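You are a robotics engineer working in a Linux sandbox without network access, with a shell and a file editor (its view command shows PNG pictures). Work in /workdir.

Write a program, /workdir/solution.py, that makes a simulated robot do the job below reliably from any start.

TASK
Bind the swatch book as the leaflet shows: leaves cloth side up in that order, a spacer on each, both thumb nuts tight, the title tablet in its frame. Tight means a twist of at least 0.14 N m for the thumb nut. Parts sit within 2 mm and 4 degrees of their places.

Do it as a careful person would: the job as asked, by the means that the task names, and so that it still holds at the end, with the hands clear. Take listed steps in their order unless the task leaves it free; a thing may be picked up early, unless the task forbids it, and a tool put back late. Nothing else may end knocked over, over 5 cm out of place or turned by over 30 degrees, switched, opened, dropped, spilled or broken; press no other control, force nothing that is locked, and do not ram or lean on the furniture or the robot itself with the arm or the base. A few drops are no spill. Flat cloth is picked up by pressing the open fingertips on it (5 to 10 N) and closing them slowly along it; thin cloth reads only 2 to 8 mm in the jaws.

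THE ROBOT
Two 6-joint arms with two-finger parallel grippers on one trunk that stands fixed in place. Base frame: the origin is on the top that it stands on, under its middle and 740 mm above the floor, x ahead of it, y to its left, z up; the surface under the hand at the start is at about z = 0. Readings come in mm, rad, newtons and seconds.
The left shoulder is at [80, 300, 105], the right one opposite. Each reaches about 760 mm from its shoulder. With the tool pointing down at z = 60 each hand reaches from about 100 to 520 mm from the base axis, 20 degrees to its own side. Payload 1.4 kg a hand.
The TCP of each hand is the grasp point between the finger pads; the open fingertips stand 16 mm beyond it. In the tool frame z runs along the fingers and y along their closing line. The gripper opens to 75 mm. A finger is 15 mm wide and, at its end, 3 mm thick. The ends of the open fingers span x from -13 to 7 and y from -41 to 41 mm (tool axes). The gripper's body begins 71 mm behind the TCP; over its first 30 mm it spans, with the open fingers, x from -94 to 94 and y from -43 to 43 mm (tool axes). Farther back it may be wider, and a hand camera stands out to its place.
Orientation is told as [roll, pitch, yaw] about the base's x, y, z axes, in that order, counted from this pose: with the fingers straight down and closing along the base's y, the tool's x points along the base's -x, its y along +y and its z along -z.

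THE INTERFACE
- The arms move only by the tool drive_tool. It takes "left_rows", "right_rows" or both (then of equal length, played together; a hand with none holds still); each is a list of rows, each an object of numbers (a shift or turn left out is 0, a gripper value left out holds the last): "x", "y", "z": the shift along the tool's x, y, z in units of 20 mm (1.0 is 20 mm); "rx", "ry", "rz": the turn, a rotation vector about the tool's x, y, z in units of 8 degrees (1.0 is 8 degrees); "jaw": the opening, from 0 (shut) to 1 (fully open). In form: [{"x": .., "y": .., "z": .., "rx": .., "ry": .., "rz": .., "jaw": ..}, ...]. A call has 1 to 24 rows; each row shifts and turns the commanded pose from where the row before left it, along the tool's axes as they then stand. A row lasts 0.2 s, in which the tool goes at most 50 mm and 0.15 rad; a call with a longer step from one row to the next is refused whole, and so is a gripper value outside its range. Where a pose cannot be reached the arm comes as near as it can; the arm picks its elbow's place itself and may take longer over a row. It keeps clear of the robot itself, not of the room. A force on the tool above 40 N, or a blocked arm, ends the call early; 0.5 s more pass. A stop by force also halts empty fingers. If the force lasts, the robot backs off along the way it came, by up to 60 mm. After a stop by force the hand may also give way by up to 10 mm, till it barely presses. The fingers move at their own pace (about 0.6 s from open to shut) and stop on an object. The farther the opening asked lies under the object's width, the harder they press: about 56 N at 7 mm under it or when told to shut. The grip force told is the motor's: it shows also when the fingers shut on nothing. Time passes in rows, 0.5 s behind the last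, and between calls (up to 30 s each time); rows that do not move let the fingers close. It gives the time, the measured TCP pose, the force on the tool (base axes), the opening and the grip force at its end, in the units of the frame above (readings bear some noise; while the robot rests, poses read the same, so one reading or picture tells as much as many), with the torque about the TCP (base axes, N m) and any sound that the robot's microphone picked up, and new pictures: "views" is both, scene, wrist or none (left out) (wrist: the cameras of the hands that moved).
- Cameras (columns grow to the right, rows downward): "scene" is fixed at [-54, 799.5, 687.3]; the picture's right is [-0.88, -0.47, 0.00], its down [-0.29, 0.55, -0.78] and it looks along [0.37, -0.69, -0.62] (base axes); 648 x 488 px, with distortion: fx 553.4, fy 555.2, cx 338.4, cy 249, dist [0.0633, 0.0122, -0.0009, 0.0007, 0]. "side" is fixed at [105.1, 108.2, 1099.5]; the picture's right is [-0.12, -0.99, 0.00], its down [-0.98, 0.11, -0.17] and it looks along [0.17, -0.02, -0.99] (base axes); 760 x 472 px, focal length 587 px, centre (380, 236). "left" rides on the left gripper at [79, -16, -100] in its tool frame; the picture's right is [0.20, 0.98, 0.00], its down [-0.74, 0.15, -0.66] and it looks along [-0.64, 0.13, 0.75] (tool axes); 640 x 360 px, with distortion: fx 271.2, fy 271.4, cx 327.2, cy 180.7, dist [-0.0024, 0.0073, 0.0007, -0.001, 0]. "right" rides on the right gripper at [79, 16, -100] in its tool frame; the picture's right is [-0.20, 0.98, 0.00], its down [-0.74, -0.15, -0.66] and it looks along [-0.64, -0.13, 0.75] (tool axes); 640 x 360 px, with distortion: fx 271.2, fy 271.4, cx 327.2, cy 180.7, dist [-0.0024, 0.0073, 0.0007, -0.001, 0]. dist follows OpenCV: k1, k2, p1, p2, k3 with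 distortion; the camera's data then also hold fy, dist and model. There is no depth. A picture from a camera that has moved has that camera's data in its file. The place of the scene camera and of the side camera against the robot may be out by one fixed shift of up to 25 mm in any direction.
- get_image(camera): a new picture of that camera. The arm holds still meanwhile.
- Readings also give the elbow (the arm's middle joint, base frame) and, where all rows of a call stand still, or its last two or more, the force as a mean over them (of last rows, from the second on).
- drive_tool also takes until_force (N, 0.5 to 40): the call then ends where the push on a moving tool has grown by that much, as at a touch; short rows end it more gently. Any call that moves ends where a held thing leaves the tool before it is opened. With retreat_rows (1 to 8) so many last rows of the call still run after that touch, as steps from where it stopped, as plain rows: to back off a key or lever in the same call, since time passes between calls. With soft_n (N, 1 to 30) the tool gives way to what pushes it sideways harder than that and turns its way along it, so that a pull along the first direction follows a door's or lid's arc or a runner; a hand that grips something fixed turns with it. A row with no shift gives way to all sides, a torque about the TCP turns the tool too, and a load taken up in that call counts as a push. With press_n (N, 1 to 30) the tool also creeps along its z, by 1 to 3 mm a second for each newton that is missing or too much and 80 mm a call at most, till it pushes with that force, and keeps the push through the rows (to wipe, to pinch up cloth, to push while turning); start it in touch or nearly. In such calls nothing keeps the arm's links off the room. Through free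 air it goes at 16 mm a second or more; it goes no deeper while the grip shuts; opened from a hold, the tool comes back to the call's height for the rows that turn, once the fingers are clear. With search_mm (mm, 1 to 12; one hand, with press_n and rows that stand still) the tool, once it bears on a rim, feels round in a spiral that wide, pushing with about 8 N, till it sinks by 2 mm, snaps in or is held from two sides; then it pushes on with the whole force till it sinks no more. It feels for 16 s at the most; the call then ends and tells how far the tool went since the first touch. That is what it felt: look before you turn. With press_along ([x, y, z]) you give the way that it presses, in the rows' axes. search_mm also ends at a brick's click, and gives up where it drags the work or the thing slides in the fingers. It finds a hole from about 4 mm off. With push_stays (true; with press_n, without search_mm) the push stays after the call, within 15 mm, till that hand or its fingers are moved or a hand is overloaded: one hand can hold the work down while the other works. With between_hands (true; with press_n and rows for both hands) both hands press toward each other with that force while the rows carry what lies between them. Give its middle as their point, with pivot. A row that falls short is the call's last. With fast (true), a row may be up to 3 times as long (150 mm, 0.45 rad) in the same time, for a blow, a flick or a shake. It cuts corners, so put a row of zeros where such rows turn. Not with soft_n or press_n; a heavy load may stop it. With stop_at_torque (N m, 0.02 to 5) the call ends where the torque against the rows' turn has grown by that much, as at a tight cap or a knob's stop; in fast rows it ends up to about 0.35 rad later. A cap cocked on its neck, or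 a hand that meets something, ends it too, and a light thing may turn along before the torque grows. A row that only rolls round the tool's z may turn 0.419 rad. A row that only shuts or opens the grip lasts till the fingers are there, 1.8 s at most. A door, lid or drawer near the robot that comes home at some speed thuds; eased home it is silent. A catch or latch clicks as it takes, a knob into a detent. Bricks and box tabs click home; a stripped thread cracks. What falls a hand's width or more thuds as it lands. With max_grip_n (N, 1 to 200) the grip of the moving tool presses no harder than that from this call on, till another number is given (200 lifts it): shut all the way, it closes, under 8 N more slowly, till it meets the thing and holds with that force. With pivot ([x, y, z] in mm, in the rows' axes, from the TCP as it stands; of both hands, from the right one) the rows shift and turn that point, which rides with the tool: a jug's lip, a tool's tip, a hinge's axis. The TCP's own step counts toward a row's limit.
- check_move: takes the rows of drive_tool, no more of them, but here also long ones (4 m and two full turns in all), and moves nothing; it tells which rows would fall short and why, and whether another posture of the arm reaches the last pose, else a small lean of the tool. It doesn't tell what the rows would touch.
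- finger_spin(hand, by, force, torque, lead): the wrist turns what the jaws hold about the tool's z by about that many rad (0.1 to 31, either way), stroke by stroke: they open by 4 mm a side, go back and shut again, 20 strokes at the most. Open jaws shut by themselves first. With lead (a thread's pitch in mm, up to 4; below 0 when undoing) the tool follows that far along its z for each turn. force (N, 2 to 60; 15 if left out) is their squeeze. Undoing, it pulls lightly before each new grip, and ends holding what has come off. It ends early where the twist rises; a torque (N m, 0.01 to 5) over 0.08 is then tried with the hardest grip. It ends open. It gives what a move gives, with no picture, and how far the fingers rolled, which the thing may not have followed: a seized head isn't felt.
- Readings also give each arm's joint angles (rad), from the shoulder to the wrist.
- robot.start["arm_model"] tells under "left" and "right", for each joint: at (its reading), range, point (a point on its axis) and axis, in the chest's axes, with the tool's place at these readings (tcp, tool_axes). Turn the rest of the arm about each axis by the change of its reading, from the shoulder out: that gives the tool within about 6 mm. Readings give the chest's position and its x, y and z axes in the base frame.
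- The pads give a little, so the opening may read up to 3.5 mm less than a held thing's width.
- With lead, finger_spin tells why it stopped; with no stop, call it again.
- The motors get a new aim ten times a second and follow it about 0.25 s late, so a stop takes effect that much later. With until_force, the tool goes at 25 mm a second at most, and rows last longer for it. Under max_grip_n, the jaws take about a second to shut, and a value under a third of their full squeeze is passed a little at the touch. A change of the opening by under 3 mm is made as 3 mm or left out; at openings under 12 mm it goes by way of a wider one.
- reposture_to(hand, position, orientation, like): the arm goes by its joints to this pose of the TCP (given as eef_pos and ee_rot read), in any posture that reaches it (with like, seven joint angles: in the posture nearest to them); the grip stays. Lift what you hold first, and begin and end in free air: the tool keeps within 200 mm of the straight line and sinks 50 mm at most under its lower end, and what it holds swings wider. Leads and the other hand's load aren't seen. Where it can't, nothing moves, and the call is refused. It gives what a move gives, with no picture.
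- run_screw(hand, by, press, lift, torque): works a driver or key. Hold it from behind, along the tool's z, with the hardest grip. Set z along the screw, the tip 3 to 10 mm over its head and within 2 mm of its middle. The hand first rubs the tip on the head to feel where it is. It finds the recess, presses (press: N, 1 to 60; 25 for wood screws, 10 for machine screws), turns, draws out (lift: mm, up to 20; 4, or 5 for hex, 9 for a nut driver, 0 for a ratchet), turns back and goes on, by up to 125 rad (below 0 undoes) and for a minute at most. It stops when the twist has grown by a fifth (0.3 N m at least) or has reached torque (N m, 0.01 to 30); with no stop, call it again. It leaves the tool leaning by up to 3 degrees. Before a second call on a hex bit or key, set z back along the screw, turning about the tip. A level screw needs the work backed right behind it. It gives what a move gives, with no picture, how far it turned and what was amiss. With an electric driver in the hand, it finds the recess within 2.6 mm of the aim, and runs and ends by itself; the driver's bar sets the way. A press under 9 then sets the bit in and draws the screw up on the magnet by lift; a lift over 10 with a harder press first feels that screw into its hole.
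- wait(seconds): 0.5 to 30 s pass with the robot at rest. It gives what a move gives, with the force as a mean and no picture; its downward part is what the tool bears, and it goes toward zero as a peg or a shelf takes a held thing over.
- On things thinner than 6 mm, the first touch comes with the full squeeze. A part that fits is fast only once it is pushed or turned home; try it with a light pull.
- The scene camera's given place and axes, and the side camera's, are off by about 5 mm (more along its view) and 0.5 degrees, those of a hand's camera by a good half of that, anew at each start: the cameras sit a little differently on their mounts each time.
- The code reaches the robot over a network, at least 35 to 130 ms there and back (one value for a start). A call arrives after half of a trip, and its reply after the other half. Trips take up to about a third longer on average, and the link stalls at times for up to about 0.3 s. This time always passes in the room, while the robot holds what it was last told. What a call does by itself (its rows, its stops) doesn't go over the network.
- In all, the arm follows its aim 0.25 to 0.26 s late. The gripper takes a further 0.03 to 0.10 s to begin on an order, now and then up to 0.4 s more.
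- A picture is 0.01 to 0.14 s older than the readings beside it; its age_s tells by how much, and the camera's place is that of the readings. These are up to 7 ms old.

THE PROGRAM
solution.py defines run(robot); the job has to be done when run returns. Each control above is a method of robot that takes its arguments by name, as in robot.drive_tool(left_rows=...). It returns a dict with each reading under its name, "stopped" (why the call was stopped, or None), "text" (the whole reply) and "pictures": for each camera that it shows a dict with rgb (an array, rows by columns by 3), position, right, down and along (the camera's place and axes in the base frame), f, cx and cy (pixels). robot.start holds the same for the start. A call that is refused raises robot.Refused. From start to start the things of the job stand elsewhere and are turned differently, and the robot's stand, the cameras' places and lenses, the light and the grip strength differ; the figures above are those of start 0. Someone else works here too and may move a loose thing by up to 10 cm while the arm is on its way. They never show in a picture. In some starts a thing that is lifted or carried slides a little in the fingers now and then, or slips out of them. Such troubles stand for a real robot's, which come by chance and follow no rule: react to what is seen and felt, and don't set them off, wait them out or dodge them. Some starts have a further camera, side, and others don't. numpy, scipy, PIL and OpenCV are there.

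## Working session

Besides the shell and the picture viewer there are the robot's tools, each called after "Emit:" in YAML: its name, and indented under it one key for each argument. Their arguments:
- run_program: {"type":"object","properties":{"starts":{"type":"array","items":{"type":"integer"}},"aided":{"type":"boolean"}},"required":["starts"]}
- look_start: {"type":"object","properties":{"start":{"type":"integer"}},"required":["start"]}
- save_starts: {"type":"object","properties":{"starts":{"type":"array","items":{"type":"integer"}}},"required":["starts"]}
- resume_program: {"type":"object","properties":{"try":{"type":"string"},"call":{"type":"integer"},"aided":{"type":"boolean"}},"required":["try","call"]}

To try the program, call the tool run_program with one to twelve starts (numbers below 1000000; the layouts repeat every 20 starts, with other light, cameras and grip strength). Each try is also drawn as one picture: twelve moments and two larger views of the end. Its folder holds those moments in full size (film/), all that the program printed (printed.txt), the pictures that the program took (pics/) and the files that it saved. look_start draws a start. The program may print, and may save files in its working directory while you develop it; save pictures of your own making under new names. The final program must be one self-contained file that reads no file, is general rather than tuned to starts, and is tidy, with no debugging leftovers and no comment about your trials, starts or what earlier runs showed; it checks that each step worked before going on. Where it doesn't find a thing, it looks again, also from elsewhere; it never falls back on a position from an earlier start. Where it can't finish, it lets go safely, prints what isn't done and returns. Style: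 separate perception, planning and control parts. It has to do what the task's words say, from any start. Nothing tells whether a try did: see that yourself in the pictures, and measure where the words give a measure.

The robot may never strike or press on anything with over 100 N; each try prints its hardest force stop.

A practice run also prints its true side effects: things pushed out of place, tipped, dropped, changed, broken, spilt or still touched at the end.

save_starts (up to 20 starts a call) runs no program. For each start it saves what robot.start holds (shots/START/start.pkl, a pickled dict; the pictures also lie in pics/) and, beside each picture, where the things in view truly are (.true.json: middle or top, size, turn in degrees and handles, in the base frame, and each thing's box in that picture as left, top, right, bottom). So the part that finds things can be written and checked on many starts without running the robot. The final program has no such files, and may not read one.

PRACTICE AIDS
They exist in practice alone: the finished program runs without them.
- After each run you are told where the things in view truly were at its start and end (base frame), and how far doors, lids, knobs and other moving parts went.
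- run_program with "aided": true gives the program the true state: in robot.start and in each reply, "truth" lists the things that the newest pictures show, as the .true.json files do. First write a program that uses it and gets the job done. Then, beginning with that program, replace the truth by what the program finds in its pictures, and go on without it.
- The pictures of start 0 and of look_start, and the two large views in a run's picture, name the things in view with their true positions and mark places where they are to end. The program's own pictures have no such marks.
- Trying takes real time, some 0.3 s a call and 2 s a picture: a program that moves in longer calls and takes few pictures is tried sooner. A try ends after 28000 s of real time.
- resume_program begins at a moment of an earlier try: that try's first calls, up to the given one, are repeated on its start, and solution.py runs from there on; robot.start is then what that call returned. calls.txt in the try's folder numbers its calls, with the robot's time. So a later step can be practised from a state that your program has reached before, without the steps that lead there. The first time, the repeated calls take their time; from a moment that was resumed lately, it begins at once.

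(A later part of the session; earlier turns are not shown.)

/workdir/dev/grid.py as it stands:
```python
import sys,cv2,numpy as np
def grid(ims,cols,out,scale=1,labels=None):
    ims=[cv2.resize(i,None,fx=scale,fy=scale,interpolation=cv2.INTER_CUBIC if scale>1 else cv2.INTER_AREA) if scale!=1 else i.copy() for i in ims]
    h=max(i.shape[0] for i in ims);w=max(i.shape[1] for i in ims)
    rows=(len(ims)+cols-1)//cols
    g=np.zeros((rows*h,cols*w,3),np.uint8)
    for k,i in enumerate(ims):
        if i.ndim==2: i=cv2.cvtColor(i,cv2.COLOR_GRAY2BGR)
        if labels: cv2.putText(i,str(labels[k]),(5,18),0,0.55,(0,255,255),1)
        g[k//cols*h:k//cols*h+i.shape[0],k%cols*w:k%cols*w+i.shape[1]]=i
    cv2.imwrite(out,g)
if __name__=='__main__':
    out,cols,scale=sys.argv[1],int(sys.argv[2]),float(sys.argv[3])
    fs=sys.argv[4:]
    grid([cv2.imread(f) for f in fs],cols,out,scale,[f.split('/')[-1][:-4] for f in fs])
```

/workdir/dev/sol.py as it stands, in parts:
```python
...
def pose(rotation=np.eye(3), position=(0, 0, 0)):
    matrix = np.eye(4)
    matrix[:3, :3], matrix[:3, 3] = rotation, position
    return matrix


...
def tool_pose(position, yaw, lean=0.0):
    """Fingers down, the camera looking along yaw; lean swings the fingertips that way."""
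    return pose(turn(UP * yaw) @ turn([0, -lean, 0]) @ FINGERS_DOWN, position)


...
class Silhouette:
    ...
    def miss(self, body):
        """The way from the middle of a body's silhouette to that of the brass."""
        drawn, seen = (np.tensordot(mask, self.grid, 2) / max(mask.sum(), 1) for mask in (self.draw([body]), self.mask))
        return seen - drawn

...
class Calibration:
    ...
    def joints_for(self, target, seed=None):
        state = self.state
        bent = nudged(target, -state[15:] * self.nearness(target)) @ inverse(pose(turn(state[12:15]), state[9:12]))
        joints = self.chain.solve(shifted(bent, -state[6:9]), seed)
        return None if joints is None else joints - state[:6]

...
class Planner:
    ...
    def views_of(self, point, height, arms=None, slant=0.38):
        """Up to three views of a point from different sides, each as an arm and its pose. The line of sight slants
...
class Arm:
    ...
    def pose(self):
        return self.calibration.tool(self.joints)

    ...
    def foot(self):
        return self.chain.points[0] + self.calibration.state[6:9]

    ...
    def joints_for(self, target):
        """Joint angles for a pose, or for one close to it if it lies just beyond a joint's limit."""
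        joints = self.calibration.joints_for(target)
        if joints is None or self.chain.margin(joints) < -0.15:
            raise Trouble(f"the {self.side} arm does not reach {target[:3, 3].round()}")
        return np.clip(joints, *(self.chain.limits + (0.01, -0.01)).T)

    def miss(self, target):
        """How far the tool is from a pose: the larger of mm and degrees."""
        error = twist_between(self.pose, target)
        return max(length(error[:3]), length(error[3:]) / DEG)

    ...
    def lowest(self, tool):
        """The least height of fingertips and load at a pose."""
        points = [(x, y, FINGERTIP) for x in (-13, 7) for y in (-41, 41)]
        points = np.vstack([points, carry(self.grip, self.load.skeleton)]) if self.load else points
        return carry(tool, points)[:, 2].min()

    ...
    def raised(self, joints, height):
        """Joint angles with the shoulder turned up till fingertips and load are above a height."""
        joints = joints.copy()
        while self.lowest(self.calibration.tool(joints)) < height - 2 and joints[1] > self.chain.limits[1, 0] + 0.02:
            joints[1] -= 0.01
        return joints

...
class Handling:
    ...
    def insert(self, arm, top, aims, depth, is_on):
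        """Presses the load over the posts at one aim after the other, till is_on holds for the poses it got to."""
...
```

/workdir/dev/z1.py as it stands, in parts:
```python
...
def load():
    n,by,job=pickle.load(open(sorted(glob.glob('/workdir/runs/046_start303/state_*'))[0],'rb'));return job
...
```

Emit:
run_program:
  starts: [316,314,441]
  aided: true

```text
start 316: the program ran to its end; ended at 1388 s after 981 calls; force stops 0; side effects: none; picture: runs/048_start316/film.png
truly, at the start (base frame, mm): red swatch leaf middle [410.0, -265.0, 17.0], turned 0.0 degrees; card spacer middle [255.0, 420.0, 16.0], turned -90.0 degrees; yellow swatch leaf middle [410.0, 255.0, 17.0], turned 0.0 degrees; card spacer middle [255.0, 310.0, 16.0], turned -90.0 degrees; green swatch leaf middle [410.0, -355.0, 17.0], turned 0.0 degrees; card spacer middle [255.0, 200.0, 16.0], turned -90.0 degrees; blue swatch leaf middle [410.0, 435.0, 17.0], turned 0.0 degrees; card spacer middle [255.0, -230.0, 16.0], turned -90.0 degrees; purple swatch leaf middle [410.0, 345.0, 17.0], turned 0.0 degrees; card spacer middle [255.0, -340.0, 16.0], turned -90.0 degrees; front cover middle [412.0, -175.0, 18.0], turned 0.0 degrees; title tablet middle [455.0, 120.0, 17.0], turned -90.0 degrees; thumb nut middle [499.0, -69.0, 13.0], turned -24.0 degrees; thumb nut middle [392.0, 25.0, 13.0], turned -28.0 degrees; binding board middle [370.0, 40.0, 7.0], turned -90.0 degrees; back cover middle [330.0, 38.0, 28.0], turned -90.0 degrees
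truly, at the end (base frame, mm): red swatch leaf middle [333.0, 42.0, 13.0], turned -90.0 degrees; card spacer middle [332.0, 99.0, 25.0], turned -90.0 degrees; yellow swatch leaf middle [332.0, 42.0, 18.0], turned -91.0 degrees; card spacer middle [333.0, 99.0, 14.0], turned -90.0 degrees; green swatch leaf middle [333.0, 42.0, 24.0], turned -90.0 degrees; card spacer middle [332.0, 99.0, 19.0], turned -90.0 degrees; blue swatch leaf middle [332.0, 42.0, 29.0], turned -90.0 degrees; card spacer middle [332.0, 99.0, 30.0], turned -90.0 degrees; purple swatch leaf middle [332.0, 42.0, 35.0], turned -91.0 degrees; card spacer middle [332.0, 99.0, 36.0], turned -90.0 degrees; front cover middle [332.0, 40.0, 41.0], turned -90.0 degrees; title tablet middle [332.0, -2.0, 44.0], turned -90.0 degrees; thumb nut middle [333.0, 75.0, 49.0], turned 180.0 degrees; thumb nut middle [333.0, 123.0, 49.0], turned -91.0 degrees; back cover middle [332.0, 40.0, 28.0], turned -90.0 degrees; binding board middle [372.0, 42.0, 7.0], turned -90.0 degrees
The leaflet's order is red, yellow, green, blue, purple.
Trying again: the yellow leaf slipped out of the fingers.
Trying again: the green leaf slipped out of the fingers.
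A thumb nut is tight at 0.20 N m.
A thumb nut is tight at 0.21 N m.
The book is bound.
END 981 t 1388.5 cpu 140

start 314: the program ran to its end; ended at 1736 s after 1173 calls; force stops 0; side effects: none; picture: runs/048_start314/film.png
truly, at the start (base frame, mm): red swatch leaf middle [410.0, -315.0, 17.0], turned 0.0 degrees; card spacer middle [255.0, 370.0, 16.0], turned -90.0 degrees; yellow swatch leaf middle [410.0, 205.0, 17.0], turned 0.0 degrees; card spacer middle [255.0, 260.0, 16.0], turned -90.0 degrees; green swatch leaf middle [410.0, -405.0, 17.0], turned 0.0 degrees; card spacer middle [255.0, 150.0, 16.0], turned -90.0 degrees; blue swatch leaf middle [410.0, 385.0, 17.0], turned 0.0 degrees; card spacer middle [255.0, -280.0, 16.0], turned -90.0 degrees; purple swatch leaf middle [410.0, 295.0, 17.0], turned 0.0 degrees; card spacer middle [255.0, -390.0, 16.0], turned -90.0 degrees; front cover middle [412.0, -225.0, 18.0], turned 0.0 degrees; title tablet middle [455.0, 70.0, 17.0], turned -90.0 degrees; thumb nut middle [317.0, 135.0, 13.0], turned 92.0 degrees; thumb nut middle [505.0, 96.0, 13.0], turned 127.0 degrees; binding board middle [370.0, -10.0, 7.0], turned -90.0 degrees; back cover middle [330.0, -12.0, 28.0], turned -90.0 degrees
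truly, at the end (base frame, mm): red swatch leaf middle [332.0, -10.0, 13.0], turned -89.0 degrees; card spacer middle [331.0, 47.0, 19.0], turned -90.0 degrees; yellow swatch leaf middle [332.0, -10.0, 18.0], turned -90.0 degrees; card spacer middle [331.0, 48.0, 14.0], turned -90.0 degrees; green swatch leaf middle [332.0, -10.0, 24.0], turned -90.0 degrees; card spacer middle [332.0, 47.0, 30.0], turned -90.0 degrees; blue swatch leaf middle [331.0, -10.0, 29.0], turned -90.0 degrees; card spacer middle [332.0, 47.0, 25.0], turned -90.0 degrees; purple swatch leaf middle [332.0, -10.0, 35.0], turned -90.0 degrees; card spacer middle [331.0, 47.0, 36.0], turned -90.0 degrees; front cover middle [331.0, -12.0, 41.0], turned -90.0 degrees; title tablet middle [331.0, -54.0, 44.0], turned -90.0 degrees; thumb nut middle [331.0, 72.0, 49.0], turned 20.0 degrees; thumb nut middle [331.0, 24.0, 49.0], turned -69.0 degrees; back cover middle [331.0, -11.0, 28.0], turned -90.0 degrees; binding board middle [371.0, -10.0, 7.0], turned -90.0 degrees
Trying again: the nut is not where it was.
Trying again: the board has been moved.
A thumb nut is tight at 0.19 N m.
Trying again: the right arm did not get to [328. -44. 100.].
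Trying again: the tablet was not between the jaws.
Trying again: the tablet was not between the jaws.
The book is bound.
END 1173 t 1735.8 cpu 233

start 441: the program ran to its end; ended at 1310 s after 893 calls; force stops 0; side effects: none; picture: runs/048_start441/film.png
truly, at the start (base frame, mm): red swatch leaf middle [410.0, -315.0, 17.0], turned 0.0 degrees; card spacer middle [255.0, 370.0, 16.0], turned -90.0 degrees; yellow swatch leaf middle [410.0, 205.0, 17.0], turned 0.0 degrees; card spacer middle [255.0, 260.0, 16.0], turned -90.0 degrees; green swatch leaf middle [410.0, -405.0, 17.0], turned 0.0 degrees; card spacer middle [255.0, 150.0, 16.0], turned -90.0 degrees; blue swatch leaf middle [410.0, 385.0, 17.0], turned 0.0 degrees; card spacer middle [255.0, -280.0, 16.0], turned -90.0 degrees; purple swatch leaf middle [410.0, 295.0, 17.0], turned 0.0 degrees; card spacer middle [255.0, -390.0, 16.0], turned -90.0 degrees; front cover middle [412.0, -225.0, 18.0], turned 0.0 degrees; title tablet middle [455.0, 70.0, 17.0], turned -90.0 degrees; thumb nut middle [405.0, 113.0, 13.0], turned 116.0 degrees; thumb nut middle [220.0, -100.0, 13.0], turned -71.0 degrees; binding board middle [370.0, -10.0, 7.0], turned -90.0 degrees; back cover middle [330.0, -12.0, 28.0], turned -90.0 degrees
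truly, at the end (base frame, mm): red swatch leaf middle [330.0, -11.0, 13.0], turned -91.0 degrees; yellow swatch leaf middle [329.0, -11.0, 18.0], turned -91.0 degrees; card spacer middle [330.0, 46.0, 14.0], turned -91.0 degrees; green swatch leaf middle [330.0, -11.0, 24.0], turned -90.0 degrees; card spacer middle [330.0, 46.0, 25.0], turned -90.0 degrees; blue swatch leaf middle [329.0, -11.0, 29.0], turned -91.0 degrees; card spacer middle [330.0, 46.0, 30.0], turned -91.0 degrees; purple swatch leaf middle [329.0, -11.0, 35.0], turned -90.0 degrees; card spacer middle [330.0, 46.0, 36.0], turned -90.0 degrees; front cover middle [329.0, -13.0, 41.0], turned -90.0 degrees; title tablet middle [329.0, -54.0, 44.0], turned -90.0 degrees; thumb nut middle [330.0, 70.0, 49.0], turned 24.0 degrees; thumb nut middle [330.0, 22.0, 49.0], turned -146.0 degrees; back cover middle [330.0, -13.0, 28.0], turned -90.0 degrees; binding board middle [370.0, -10.0, 7.0], turned -90.0 degrees
The leaflet's order is red, yellow, green, blue, purple.
A thumb nut is tight at 0.20 N m.
A thumb nut is tight at 0.19 N m.
The book is bound.
END 893 t 1309.6 cpu 156
```

```bash
cd /workdir; grep -n "STOPPED\|Trying\|FOLLOW\|SOUND" runs/048_start314/log.txt | cut -c1-230; echo; grep -B14 -A10 "the board has been moved" runs/048_start314/log.txt | cut -c1-185; echo; awk '/did not get to/{p=1} p' runs/048_start314/log.txt | grep -v "^  look" | cut -c1-175 | head -40
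```

```text
68:Trying again: the red leaf is not where it was.
220:Trying again: the green leaf is not where it was.
233:   STOPPED 339 drive_tool stopped in row 4 (left hand): the held thing left the tool; the commanded pose is now the measured one
234:Trying again: the green leaf slipped out of the fingers.
322:Trying again: the spacer is not where it was.
546:Trying again: the nut is not where it was.
555:  FOLLOW 855 True [ 8.75 -3.43  0.    0.    0.   -0.23]
558:Trying again: the nut is not where it was.
575:  FOLLOW 879 True [-8.62  1.83  0.    0.    0.   -0.23]
576:Trying again: the board has been moved.
684:Trying again: the right arm did not get to [328. -44. 100.].
700:Trying again: the tablet was not between the jaws.
713:Trying again: the tablet was not between the jaws.

  look 861 l [436.  25.  94.] innov [ 2.1 -0.2  1.5 -0.1 -0.6 -0. ] n173 0.83 t0.1 F [-7.8, 6.4, -4.9]
  look 863 l [430. -12.  91.] innov [ 0.5 -1.  -0.1  0.  -0.  -0.3] n257 0.89 t0.2 F [-8.5, 7.0, -4.6]
    FOUND nut [503.5  -2.3   6.    0.    0.    0. ] ERR [-0.2  0.3  0. ] yaw 2.0/127.0 tilt 0.0/0
  find_parts 3 t0.4 missing [] hints []
863 == pick left nut t 1216.3 [503.5  -2.3   6.    0.    0.    0. ] tool [502.8  -2.   27.9 180.   20.  150. ]
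  look 867 l [501.  -1.  62.] innov [-1.3  0.4 -2.8  0.2  0.2  0.1] n275 0.89 t0.1 F [3.9, -1.7, 1.0]
      measure nut 0.95 [503.2  -2.2   6.    0.    0.    0. ] d [-0.3  0.1  0.   0.   0.   0. ] ERR [-0.5  0.4  0. ] yaw 2.0/127.0 tilt 0.0/0
  look 869 l [504.  -2.  44.] innov [ 1.8  0.5  0.8  0.3 -0.1  0.1] n290 0.84 t0.1 F [11.2, -8.0, 2.5]
      measure nut 0.94 [502.6  -2.    6.    0.    0.    0. ] d [-0.5  0.2  0.   0.   0.   0. ] ERR [-1.   0.5  0. ] yaw 2.0/127.0 tilt 0.0/0
      jaws 873 20.9 34.1
  look 875 l [503.  -2.  49.] innov [ 0.7  0.2  0.5  0.1 -0.1  0.1] n161 0.84 t0.1 F [5.1, -2.9, -0.8]
      load 0.93 [503.8  -2.   26.6   0.   -0.4  -0. ] dgrip [ 1.1 -0.3  0.8  0.   0.  -0. ] slide 1.4 ERR [ 1.1 -1.4 -2.4] yaw 2.0/128.0 tilt 0.4/0
875 == put_down left nut t 1230.4 [221.5  -3.7   6.    0.    0.  -92. ] 
  FOLLOW 879 True [-8.62  1.83  0.    0.    0.   -0.23]
Trying again: the board has been moved.
880 == put_down left nut t 1259.6 [ 212.8   -1.4    6.     0.1    0.1 -124.6] 
  look 884 l [213.  -2.  51.] innov [ 0.5 -0.6 -0.6 -0.1 -0.4 -0.4] n282 0.89 t0.2 F [0.3, 0.9, 0.0]
      load 0.94 [ 212.9   -2.    27.9    0.7    0.2 -125. ] dgrip [-0.1  0.  -0.1  0.  -0.   0. ] slide 0.1 ERR [-1.8 -0.6 -2.1] yaw -122.8/4.0 tilt 0.7/1
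888 #### next nut t 1268.9 cpu 178
  look 892 l [212.  38.  92.] innov [-1.1 -0.9 -1.6  0.  -0.7 -0.4] n856 0.90 t0.4 F [-0.2, 0.6, -0.2]
  look 894 l [247.  22.  90.] innov [ 0.8 -0.4  0.1 -0.2 -0.1 -0.1] n614 0.85 t0.4 F [1.9, -3.0, 1.0]
  look 896 l [254.  -3.  88.] innov [-0.1 -0.7 -0.5 -0.  -0.1 -0.3] n467 0.88 t0.4 F [-1.7, 3.9, -2.5]
    FOUND nut [214.1  -1.1   6.    0.    0.    0. ] ERR [-0.6  0.3  0. ] yaw 2.2/4.0 tilt 0.0/0
  find_parts 3 t0.4 missing [] hints []
896 == pick left nut t 1282.6 [214.1  -1.1   6.    0.    0.    0. ] tool [214.1  -1.1  26.5 180.    0.  180. ]

Trying again: the right arm did not get to [328. -44. 100.].
1095 #### next tablet t 1584.0 cpu 205
  find_parts 0 t0.0 missing ['tablet'] hints []
  find_parts 1 t0.2 missing ['tablet'] hints [(0.28, 'tablet', [318.0, -67.0, 44.0]), (0.1, 'tablet', [318.0, -41.0, 44.0])]
    FOUND tablet [317.3 -65.2  41.2   0.    0.  -92.6] ERR [ 1.   0.3 -1.3] yaw -90.3/-90.0 tilt 0.0/9
  find_parts 4 t0.6 missing [] hints []
1107 == pick left tablet t 1610.3 [317.3 -65.2  41.2   0.    0.  -92.6] tool [317.3 -65.2  60.2 180.    0.   87.4]
      measure tablet 0.94 [315.7 -65.   41.2   0.   -0.  -92.5] d [-1.6  0.2  0.  -0.  -0.   0. ] ERR [-0.5  0.5 -1.3] yaw -90.3/-90.0 tilt 0.0/9
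      measure tablet 0.94 [315.5 -65.4  41.2   0.   -0.  -92.5] d [-0.2 -0.4  0.  -0.  -0.  -0. ] ERR [-0.7  0.1 -1.3] yaw -90.3/-90.0 tilt 0.0/9
      jaws 1123 25.8 33.0
Trying again: the tablet was not between the jaws.
1125 #### next tablet t 1636.2 cpu 213
    FOUND tablet [317.5 -64.7  41.2   0.    0.  -92.4] ERR [ 1.2  0.8 -1.3] yaw -90.2/-90.0 tilt 0.0/9
  find_parts 3 t0.6 missing [] hints []
1133 == pick left tablet t 1657.2 [317.5 -64.7  41.2   0.    0.  -92.4] tool [317.5 -64.7  60.2 180.    0.   87.6]
      measure tablet 0.91 [316.  -65.7  41.2   0.   -0.  -92.8] d [-1.5 -1.   0.  -0.  -0.  -0.3] ERR [-0.3 -0.2 -1.3] yaw -90.5/-90.0 tilt 0.0/9
      measure tablet 0.96 [315.7 -65.5  41.2   0.   -0.  -92.7] d [-0.3  0.2  0.  -0.  -0.   0.1] ERR [-0.6 -0.  -1.3] yaw -90.4/-90.0 tilt 0.0/9
      jaws 1152 25.8 33.1
Trying again: the tablet was not between the jaws.
1154 #### next tablet t 1684.9 cpu 219
  find_parts 3 t1.3 missing ['tablet'] hints []
  find_parts 4 t1.4 missing ['tablet'] hints []
  find_parts 5 t1.5 missing ['tablet'] hints []
  find_parts 6 t1.8 missing ['tablet'] hints []
    FOUND tablet [315.8 -65.6  41.1   1.5  -0.9 -92.9] ERR [-0.5 -0.1 -0.4] yaw -90.7/-90.0 tilt 1.7/0
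  find_parts 7 t0.7 missing [] hints []
The book is bound.
END 1173 t 1735.8 cpu 233
```

```bash
cd /workdir && L=runs/048_start314/log.txt; for n in 68 220 322; do sed -n "$((n-5)),$((n))p" $L | cut -c1-175; sed -n "$((n+1)),$((n+8))p" $L | grep FOUND | cut -c1-150; echo; done; sed -n 680,684p $L | cut -c1-150; sed -n '1088,1099p' runs/048_start314/calls.txt | awk '{printf "%s %s %s|",$1,$2,substr($4,1,3)}'; cat > dev/z2.py <<'E'
import sys,pickle,glob,time
sys.path.insert(0,'/workdir/dev')
from sol import *
np.set_printoptions(precision=2,suppress=True,linewidth=200)
n,by,job=pickle.load(open('/workdir/runs/048_start314/state_1095.pkl','rb'))
sc=job.scene;tab=next(p for p in sc.parts if p.kind=='tablet');R=job.arms[1]
print();print(R.joints,R.pose[:3,3],R.reply['text'][:300])
for arm,tool in job.planner.views_of(tab.centre,100):
    g=arm.joints_for(tool);print(arm.side,tool[:3,3],g,arm.lowest(tool),arm.raised(g,70),arm.miss(arm.calibration.tool(g)))
E
OMP_NUM_THREADS=1 python dev/z2.py
```

```text
  look 86 l [232.  79.  45.] innov [-2.2  1.6  0.5 -0.4  0.1 -0.1] n562 0.86 t0.3 F [3.8, -2.1, 0.7]
      load 0.86 [ 233.2   83.4   28.5    0.4   -0.3 -111.4] dgrip [-0.   0.1  0.1  0.1 -0.1 -0. ]  ERR [-0.4 -0.   0.6] yaw -109.6/-110.0 tilt 0.5/0
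  look 92 l [234.  76.  52.] innov [-0.2 -0.1 -0.7 -0.2  0.   0.1] n682 0.78 t0.5 F [1.0, 0.4, -0.5]
      measure red leaf 0.45 [ 235.    82.2    6.     0.     0.  -111.8] d [0. 0. 0. 0. 0. 0.] ERR [ 2.1  1.  -5.2] yaw -110.0/-110.0 tilt 0.0/9
      measure red leaf 0.97 [ 233.6   81.    15.4    8.     4.4 -111.8] d [-1.4 -1.3  9.4  1.2 -9.1 -0.3] ERR [ 0.4 -0.2 -0.3] yaw -110.0/-110.0 tilt 9.2/9
Trying again: the red leaf is not where it was.
    FOUND red leaf [ 233.7   81.    15.4    8.     4.5 -111.9] ERR [ 0.4 -0.2 -0.4] yaw -110.1/-110.0 tilt 9.2/9

  look 314 l [232.  78.  46.] innov [-1.1  0.2  0.6 -0.2 -0.3 -0.2] n517 0.92 t0.4 F [-0.7, -0.7, 0.9]
      load 0.88 [ 233.7   82.7   29.     0.7   -0.1 -111.9] dgrip [-0.   0.   0.1  0.1 -0.   0. ]  ERR [-0.4 -0.5 -0.1] yaw -110.2/-110.0 tilt 0.7/0
  look 320 l [234.  76.  52.] innov [ 0.6  0.  -0.4 -0.2  0.1  0.2] n655 0.74 t0.7 F [0.4, -0.1, -0.9]
      measure green leaf 0.45 [ 235.    82.2    6.     0.     0.  -111.8] d [0. 0. 0. 0. 0. 0.] ERR [-1.9  8.  -4.2] yaw -110.0/-110.0 tilt 0.0/3
      measure green leaf 0.98 [ 236.7   74.2   12.9    0.2    2.6 -112.2] d [ 1.6 -8.1  6.9  2.3 -1.2 -0.4] ERR [-0.4  0.1  0.1] yaw -110.4/-110.0 tilt 2.6/3
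Trying again: the green leaf is not where it was.
    FOUND green leaf [ 237.    74.3   12.9    0.2    2.6 -112.3] ERR [-0.2  0.3  0.1] yaw -110.5/-110.0 tilt 2.6/3

459 #### next spacer t 616.0 cpu 77
459 == pick right spacer t 616.0 [ 209.2 -346.3    6.     0.     0.   -91.9] tool [ 209.2 -346.3   22.  -180.     0.   -91.9]
  look 464 r [ 210. -346.   64.] innov [-0.1  0.1  0.4  0.  -0.2  0.1] n317 0.60 t0.4 F [0.3, 0.2, 1.2] GONE spacer
      measure spacer 0.08 [ 209.2 -346.3    6.     0.     0.   -91.9] d [0. 0. 0. 0. 0. 0.] ERR [-22.9  50.4  -8.5] yaw -90.1/-90.0 tilt 0.0/0
      measure spacer 0.12 [ 209.2 -346.3    6.     0.     0.   -91.9] d [0. 0. 0. 0. 0. 0.] ERR [-22.9  50.4  -8.5] yaw -90.1/-90.0 tilt 0.0/0
Trying again: the spacer is not where it was.

  look 1086 l [316. -64.  64.] innov [ 0.8 -0.1 -0.2  0.  -0.3  0. ] n342 0.86 t0.5 F [0.6, -1.0, -0.5]
      load 1.00 [316.2 -65.   45.9   0.4   0.2 -92.3] dgrip [ 0.  -0.  -0.1 -0.1  0.  -0. ]  ERR [-0.  -0.5 -0.6] yaw -90.1/-90.0 tilt 0.4/1
      measure front cover 0.80 [319.1  35.3  37.1  -0.    0.1 -92.5] d [-0.  -0.5 -0.1  0.   0.  -0.1] ERR [-0.3 -0.1 -0.4] yaw -90.2/-91.0 tilt 0.1/0
      home_in 1090 tries 4 [ 0.3   0.16  0.08 -0.03 -0.07  0.04]
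Trying again: the right arm did not get to [328. -44. 100.].
1088 1573.2 dri|1089 1574.2 dri|1090 1575.1 dri|1091 1576.1 dri|1092 1577.5 dri|1093 1579.5 dri|1094 1583.2 dri|1095 1584.0 dri|1096 1587.7 dri|1097 1590.8 dri|1098 1591.8 dri|1099 1591.9 get|
[ 0.78  0.46  1.31  1.3   1.59 -0.73] [339.92 -81.97 109.2 ] t: 1584.0
left_eef_pos: [435.4, 92.0, 156.2]
left_ee_rot: [0.131, -0.185, -0.995]
left_contact_force: [0.3, -1.0, -3.0]
left_ft_torque: [-0.4, -0.59, -0.01]
left_gripper_width: 35.1
left_grasp_force: 0.1
left_joint angles: [0.565, 0.632, 0.0, 0.855, 1.433, 1.614, -0.422]
left_elbow: [208.0, 206.1, 3
right [328.25 -43.56 100.  ] [ 0.88  0.52  1.25  1.3   1.59 -0.81] 84.00000000000003 [ 0.88  0.52  1.25  1.3   1.59 -0.81] 41.184632009186934
right [340.29 -63.89 100.  ] [0.73 0.57 1.18 1.32 1.59 0.01] 84.00000000000003 [0.73 0.57 1.18 1.32 1.59 0.01] 44.75688579718792
right [330.54 -85.42 100.  ] [0.61 0.41 1.42 1.23 1.59 0.84] 84.00000000000003 [0.61 0.41 1.42 1.23 1.59 0.84] 99.756319282708
```

```bash
cd /workdir && cat >> dev/z2.py <<'E'
A=job.arms[0];print(A.joints,A.pose[:3,3],A.foot)
for a in job.arms: print([l for l in a.reply['text'].split('\n') if not l.startswith(('left_','right_','chest'))])
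side=1;rest = tool_pose((A.foot[0] + 200, A.foot[1] + side * 60, 150), side * 0.3);print(A.joints_for(rest))
print(A.reply['left_eef_pos'],A.reply['left_joint angles'])
E
OMP_NUM_THREADS=1 python dev/z2.py | tail -5; grep -n "FOUND spacer\|GONE" runs/048_start314/log.txt | cut -c1-160
```

```text
[ 0.56  0.63  0.86  1.43  1.61 -0.42] [427.12  91.92 150.54] [ 80.31 298.41  59.68]
['t: 1579.5', 'left hand out of reach, approached as far as the arm can: row 7 (row 7: joint 4 at its end (1 is at the shoulder); short by 10.0 mm and 0.035 rad)', "left joints allow a turn about the tool's z of: [1.571, -0.175]"]
['t: 1584.0', 'right hand out of reach, approached as far as the arm can: row 1 (row 1: the arm would meet the other arm; short by 21.0 mm and 0.087 rad)', "right joints allow a turn about the tool's z of: [0.0, -1.222]"]
[-0.33 -0.07  1.78  1.33  1.56 -0.03]
[435.7, 92.4, 156.8] [0.564, 0.63, 0.0, 0.855, 1.433, 1.614, -0.422]
20:    FOUND spacer [250.1 253.1  14.    0.    0.  -91.9] ERR [-0.6  0.8 -0.5] yaw -90.1/-90.0 tilt 0.0/0
21:    FOUND spacer [ 233.7 -285.8   14.     0.     0.   -91.9] ERR [-0.3  1.6 -0.5] yaw -90.1/-90.0 tilt 0.0/0
22:    FOUND spacer [ 230.6 -397.2   14.     0.     0.   -91.4] ERR [ 0.   0.2 -0.5] yaw -89.6/-90.0 tilt 0.0/0
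23:    FOUND spacer [253.7 362.4  14.    0.    0.  -92.1] ERR [-0.4  0.2 -0.5] yaw -90.4/-90.0 tilt 0.0/0
24:    FOUND spacer [ 209.2 -346.3    6.     0.     0.   -91.9] ERR [-22.9  50.4  -8.5] yaw -90.1/-90.0 tilt 0.0/0
319:  look 464 r [ 210. -346.   64.] innov [-0.1  0.1  0.4  0.  -0.2  0.1] n317 0.60 t0.4 F [0.3, 0.2, 1.2] GONE spacer
335:    FOUND spacer [251.9 130.5  14.    0.    0.  -98.7] ERR [-0.   0.3 -0.5] yaw -97.0/-97.0 tilt 0.0/0
544:  look 842 l [488.  81.  65.] innov [-6.1  1.3  0.3 -0.2  0.2 -0.1] n875 0.83 t0.7 F [1.0, -0.3, 0.9] GONE nut
```

```bash
cd /workdir && sed -n 14,32p runs/048_start314/log.txt | cut -c1-200 | grep -v "^  look"; sed -n '/^class Picture/,/def project/p' src/2_edges.py; grep -n "def shows_well" -A8 src/2_edges.py; grep -ln "data.pkl" dev/*.py | tail -3; python - <<'E'
import json;print(json.load(open('/workdir/runs/048_start314/pics/002_left.json')))
E
```

```text
    FOUND red leaf [ 330.3 -324.1   14.     0.     0.    -2.1] ERR [-0.5  1.1 -0.2] yaw -0.3/0.0 tilt 0.0/0
    FOUND yellow leaf [347.  193.9  14.    0.    0.   -1.9] ERR [ 0.  -0.4 -0.2] yaw -0.1/0.0 tilt 0.0/0
    FOUND green leaf [ 327.6 -416.    14.     0.     0.    -1.9] ERR [-0.4 -0.7 -0.2] yaw -0.2/0.0 tilt 0.0/0
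    FOUND blue leaf [351.6 375.1  14.    0.    0.   -1.7] ERR [-1.   1.  -0.2] yaw 0.1/0.0 tilt 0.0/0
    FOUND purple leaf [349.4 283.8  14.    0.    0.   -1.9] ERR [-0.3 -0.5 -0.2] yaw -0.1/0.0 tilt 0.0/0
    FOUND front cover [ 333.1 -234.7   14.     0.     0.    -2.1] ERR [-0.5  0.6 -0.4] yaw -0.3/0.0 tilt 0.0/0
    FOUND spacer [250.1 253.1  14.    0.    0.  -91.9] ERR [-0.6  0.8 -0.5] yaw -90.1/-90.0 tilt 0.0/0
    FOUND spacer [ 233.7 -285.8   14.     0.     0.   -91.9] ERR [-0.3  1.6 -0.5] yaw -90.1/-90.0 tilt 0.0/0
    FOUND spacer [ 230.6 -397.2   14.     0.     0.   -91.4] ERR [ 0.   0.2 -0.5] yaw -89.6/-90.0 tilt 0.0/0
    FOUND spacer [253.7 362.4  14.    0.    0.  -92.1] ERR [-0.4  0.2 -0.5] yaw -90.4/-90.0 tilt 0.0/0
    FOUND spacer [ 209.2 -346.3    6.     0.     0.   -91.9] ERR [-22.9  50.4  -8.5] yaw -90.1/-90.0 tilt 0.0/0
    FOUND tablet [445.1  56.3  14.    0.    0.  -91.1] ERR [ 0.3  0.2 -0.5] yaw -89.3/-90.0 tilt 0.0/0
  find_parts 8 t9.0 missing ['nut', 'nut'] hints [(0.61, 'nut', [494.0, 80.0, 13.0]), (0.6, 'nut', [495.0, 80.0, 13.0]), (0.59, 'nut', [496.0, 80.0, 13.0]), (0.54, 'nut', [308.0, 125.0, 13.0]), (0.48,
  DOUBT 0.47
    FOUND nut [495.2  80.5   6.    0.    0.    0. ] ERR [-0.3 -0.1  0. ] yaw 1.8/127.0 tilt 0.0/0
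  find_parts 11 t0.8 missing ['nut'] hints [(0.54, 'nut', [308.0, 125.0, 13.0]), (0.48, 'nut', [309.0, 126.0, 13.0]), (0.46, 'nut', [307.0, 130.0, 13.0]), (0.45, 'nut', [309.0, 126.0, 13.0]), (0.41, '
class Picture:
    """A hand camera's picture. Its pose has x to the right, y down and z along the view."""

    def __init__(self, data, place):
        self.rgb = data["rgb"].astype(np.float32)
        self.focal = np.array([data["f"], data.get("fy", data["f"])])
        self.centre = np.array([data["cx"], data["cy"]])
        self.distortion = np.array(data.get("dist", np.zeros(5)), float)
        self.pose = place
        self.covered = np.zeros(self.rgb.shape[:2], np.uint8)
        self.plan = None

    @property
    def eye(self):
        return self.pose[:3, 3]

    def project(self, points):
55:    def shows_well(self, body, distance):
56-        return length(body.centre - self.eye) < distance and self.shows(self.project(body.points())).mean() > 0.6
57-
58-    def colours(self, pixels):
59-        """Colours at a two-dimensional array of pixels."""
60-        pixels = pixels.astype(np.float32)
61-        return cv2.remap(self.rgb, pixels[..., 0], pixels[..., 1], cv2.INTER_LINEAR, borderMode=cv2.BORDER_REPLICATE)
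62-
63-    def resemblance(self, other, point):
dev/logproxy.py
dev/util.py
dev/y1.py
{'position': [321.0, 280.6, 206.0], 'right': [-0.1999, 0.9798, -0.0025], 'down': [0.7504, 0.1547, 0.6427], 'along': [0.6301, 0.1265, -0.7661], 'f': 271.2, 'cx': 327.2, 'cy': 180.7, 'fy': 271.4, 'dist': [-0.0024, 0.0073, 0.0007, -0.001, 0], 'model': 'radial', 'age_s': 0.039}
```

```bash
cd /workdir && cat dev/util.py | head -40
```

```text
import sys; sys.path.insert(0,'/workdir/dev')
from sol import *
from grid import grid
import pickle, time
np.set_printoptions(precision=2,suppress=True,linewidth=200)
def read_pose(rd,s): return pose(Rotation.from_euler('xyz',rd[s+'_ee_rot']).as_matrix()@FINGERS_DOWN,rd[s+'_eef_pos'])
def data_pose(d):
    u,_,vt=np.linalg.svd(np.stack([d['right'],d['down'],d['along']],1));return pose(u@vt,d['position'])
def overlay(pic,bodies,scene=None,k=2,gamma=0.7):
    im=np.clip((pic.rgb[...,::-1]/255)**gamma*255,0,255).astype(np.uint8)
    im=cv2.resize(im,None,fx=k,fy=k,interpolation=cv2.INTER_CUBIC)
    cs,_=cv2.findContours(cv2.resize(pic.covered,None,fx=k,fy=k,interpolation=cv2.INTER_NEAREST),cv2.RETR_LIST,cv2.CHAIN_APPROX_NONE)
    cv2.drawContours(im,cs,-1,(255,150,0),1)
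    o=Outline([pic],bodies,scene or bodies)
    if len(o.points):
        off,f=o.matches(2.0)
        for p,a,b in zip(o.views[0][1],off,f):
            cv2.circle(im,tuple(np.round(((p+.5)*k-.5)*16).astype(int)),16 if k<3 else 24,(0,255,0) if b and abs(a)<1 else (0,255,255) if b else (0,0,255),-1,cv2.LINE_AA,4)
    return im
def scene_of(by):
    book=flat(330,by+57,0,-90*DEG)
    S=((1,1,.15),(.15,.15,.5))
    B=[Body('board',board_shape(),book),Body('back',back_cover_shape(),shifted(book,UP*6),((.4,.4,.05),(.05,.05,.2)))]
    for c,dy in dict(yellow=215,purple=305,blue=395,red=-305,green=-395).items(): B.append(Body(c,leaf_shape(c),flat(353,by+dy,14),S))
    B.append(Body('front',front_cover_shape(),flat(353,by-215,14),S))
    for dy in (160,270,380,-270,-380): B.append(Body('spacer',spacer_shape(),flat(255,by+dy,14,-90*DEG),S))
    B.append(Body('tablet',tablet_shape(),flat(455,by+80,14,-90*DEG),S))
    return B

import glob,json,os
def body_named(name,place,held=False):
    if name=='board': b=Body(name,board_shape(),place)
    elif name=='back cover': b=Body(name,back_cover_shape(),place,((0.3, 0.3, 0.05), (0.05, 0.05, 0.15)))
    elif name.endswith('leaf'): b=Part('leaf',name.split()[0])
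    else: b=Part(name)
    b.pose=place;b.held=held;b.found=True;return b
def load_run(run):
    D=pickle.load(open(f'/workdir/runs/{run}/data.pkl','rb'));fs=sorted((f for f in glob.glob(f'/workdir/runs/{run}/pics/*.png') if '/000_' not in f and f.endswith(('left.png','right.png'))),key=lambda f:int(os.path.basename(f).split('_')[0]))
    for d in D: d['file']=fs[d['k']]
    return {d['n']:d for d in D}
```

```bash
cd /workdir && ls && ls src && wc -l src/*.py && cat src/8_job.py
```

```text
build.py
dev
pics
runs
shots
solution.py
src
src_ctx10
src_ctx11
src_ctx4
src_ctx6
src_ctx7
src_ctx8
src_ctx9
start0
tab.py
v
0_geometry.py
1_shapes.py
2_edges.py
3a_scene.py
3b_finder.py
4_kinematics.py
5_planner.py
6_arm.py
7_handling.py
8_job.py
   111 src/0_geometry.py
   204 src/1_shapes.py
   322 src/2_edges.py
   182 src/3a_scene.py
   258 src/3b_finder.py
   112 src/4_kinematics.py
   298 src/5_planner.py
   202 src/6_arm.py
   318 src/7_handling.py
   138 src/8_job.py
  2145 total


# ======================================================================================================
# The job
# ======================================================================================================

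CARRIES = 14  # for one part, those that fail included


class Job:
    def __init__(self, robot):
        self.arms = [Arm(robot, "left"), Arm(robot, "right")]
        self.scene = Scene()
        self.finder, self.planner = Finder(self.scene), Planner(self.scene, self.arms)
        self.handling = Handling(self.scene, self.planner, self.arms)
        self.failures = (Trouble, robot.Refused)

    def work(self):
        try:
            self.bind(self.survey())
            print("The book is bound.")
        except Exception as failure:  # whatever it is, the hands have to come clear
            loose = [part.name for part in self.scene.parts if not part.fitted]
            print(f"Not done: {failure}. Still to be fitted: {', '.join(loose) or 'nothing'}.")
        self.finish()

    def bind(self, order):
        print(f"The leaflet's order is {', '.join(order)}.")
        handling, book, height = self.handling, self.scene.back_cover, BACK_COVER_TOP
        for name in [name for cloth in order for name in (f"{cloth} leaf", "spacer")]:
            height += self.mount(name, book, flat(z=height), handling.thread).thickness
        cover = self.mount("front cover", book, flat(z=height), handling.thread)
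        for post in POSTS:
            self.mount("nut", book, flat(post, 0, height + cover.thickness), handling.screw)
        self.mount("tablet", cover, flat(FRAME_MIDDLE, 0, FRAME_FLOOR), functools.partial(handling.seat, cover=cover))

    def survey(self):
        """Finds the board with both arms, reads the leaflet and finds the parts; gives the order of the cloths."""
        pictures = []
        for arm in self.arms:
            arm.calibrate_mount()
            for tool in self.planner.table_views(arm, FIRST_VIEWS + FURTHER_VIEWS):
                self.handling.go_to_view(arm, tool)
                if self.finder.find_book(arm):
                    break
            else:
                raise Trouble(f"the {arm.side} hand's camera does not find the back cover")
            pictures += [self.handling.view(arm, tool) for tool in self.planner.table_views(arm, FIRST_VIEWS)]
        for view in self.planner.leaflet_views():
            order = self.finder.read_leaflet(self.handling.view(*view))
            if order:
                self.search(lambda: all(part.found for part in self.scene.parts), pictures)
                return order
        raise Trouble("the leaflet can't be read")

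    def search(self, is_done, pictures=()):
        """Looks for missing parts till is_done holds or no view is left: first where they were last seen, then
        closely where a picture hints at one, then all over the table."""
        pictures, visited = list(pictures), []
        unseen = FURTHER_VIEWS if pictures else FIRST_VIEWS + FURTHER_VIEWS
        general = [(arm, tool) for arm in self.arms for tool in self.planner.table_views(arm, unseen)]
        for part in self.scene.parts:
            if part.gone:
                views = self.planner.close_views(part.name, part.centre * (1, 1, 0))
                near = [self.handling.view(*view) for view in views]
                self.finder.find_again(near, part)
                pictures, part.gone = pictures + near, False
        while True:
            hints = self.finder.find_parts(pictures)
            if is_done():
                return
            hints = [(name, point) for score, name, point in hints if score > (0.25 if general else 0.1)
                     and all(length(point - other) > 30 for other in visited)]
            if hints and len(visited) < 12:
                visited.append(hints[0][1])
                views = self.planner.close_views(*hints[0])
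            elif general:
                views = [general.pop(0)]
            else:
                return
            pictures += [self.handling.view(*view) for view in views]

    def next_part(self, name, last):
        """The loose part of a name to go on with: the last one, or else the one nearest to the mounting arm. Parts that
        have gone are looked for first."""
        def loose():
            return [part for part in self.scene.parts if part.name == name and part.found and not part.fitted]

        gone = [part for part in self.scene.parts if part.gone]
        if gone or not loose():
            self.search(lambda: loose() and all(part.found for part in gone))
        if not loose():
            self.search(loose)
        if not loose() and name == "nut":
            cover = next(part for part in self.scene.parts if part.kind == "front cover")
            nut = next(part for part in self.scene.parts if part.kind == "nut" and not part.found)
            self.handling.grope(self.arms[0], nut, cover)
            self.search(loose)
        if not loose():
            raise LookupError(f"no {name} is to be seen")
        return min(loose(), key=lambda part: (part is not last, length(part.centre - self.arms[0].foot)))

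    def mount(self, name, base, offset, fit):
        """Brings a part of a name to its place on a base, and has it fitted there."""
        part = None
        for _ in range(CARRIES):
            try:
                for arm in self.arms:
                    self.handling.clear(arm)
                part, goal = self.next_part(name, part), base.pose @ offset
                if part.kind == "nut" or not lies_at(part, goal):
                    arm, grip, spot = self.planner.next_carry(part, goal)
                    self.handling.pick(arm, part, grip)
                    if spot is not None:
                        self.handling.put_down(arm, spot)
                        continue
                    goal = self.planner.goal_for(part, goal, arm.grip, margin=0.0)
                    if goal is None:
                        raise Trouble(f"the {name} sits askew in the fingers")
                    fit(arm, goal)
                part.fitted = True
                return part
            except self.failures as failure:
                if part and part.fitted:
                    raise
                print(f"Trying again: {failure}.")
        raise Trouble(f"the {name} could not be fitted")

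    def finish(self):
        for step, arm in itertools.product((self.handling.clear, self.handling.park), self.arms):
            try:
                step(arm)
            except self.failures as failure:
                print(f"The {arm.side} hand did not come clear: {failure}.")


def run(robot):
    Job(robot).work()
```

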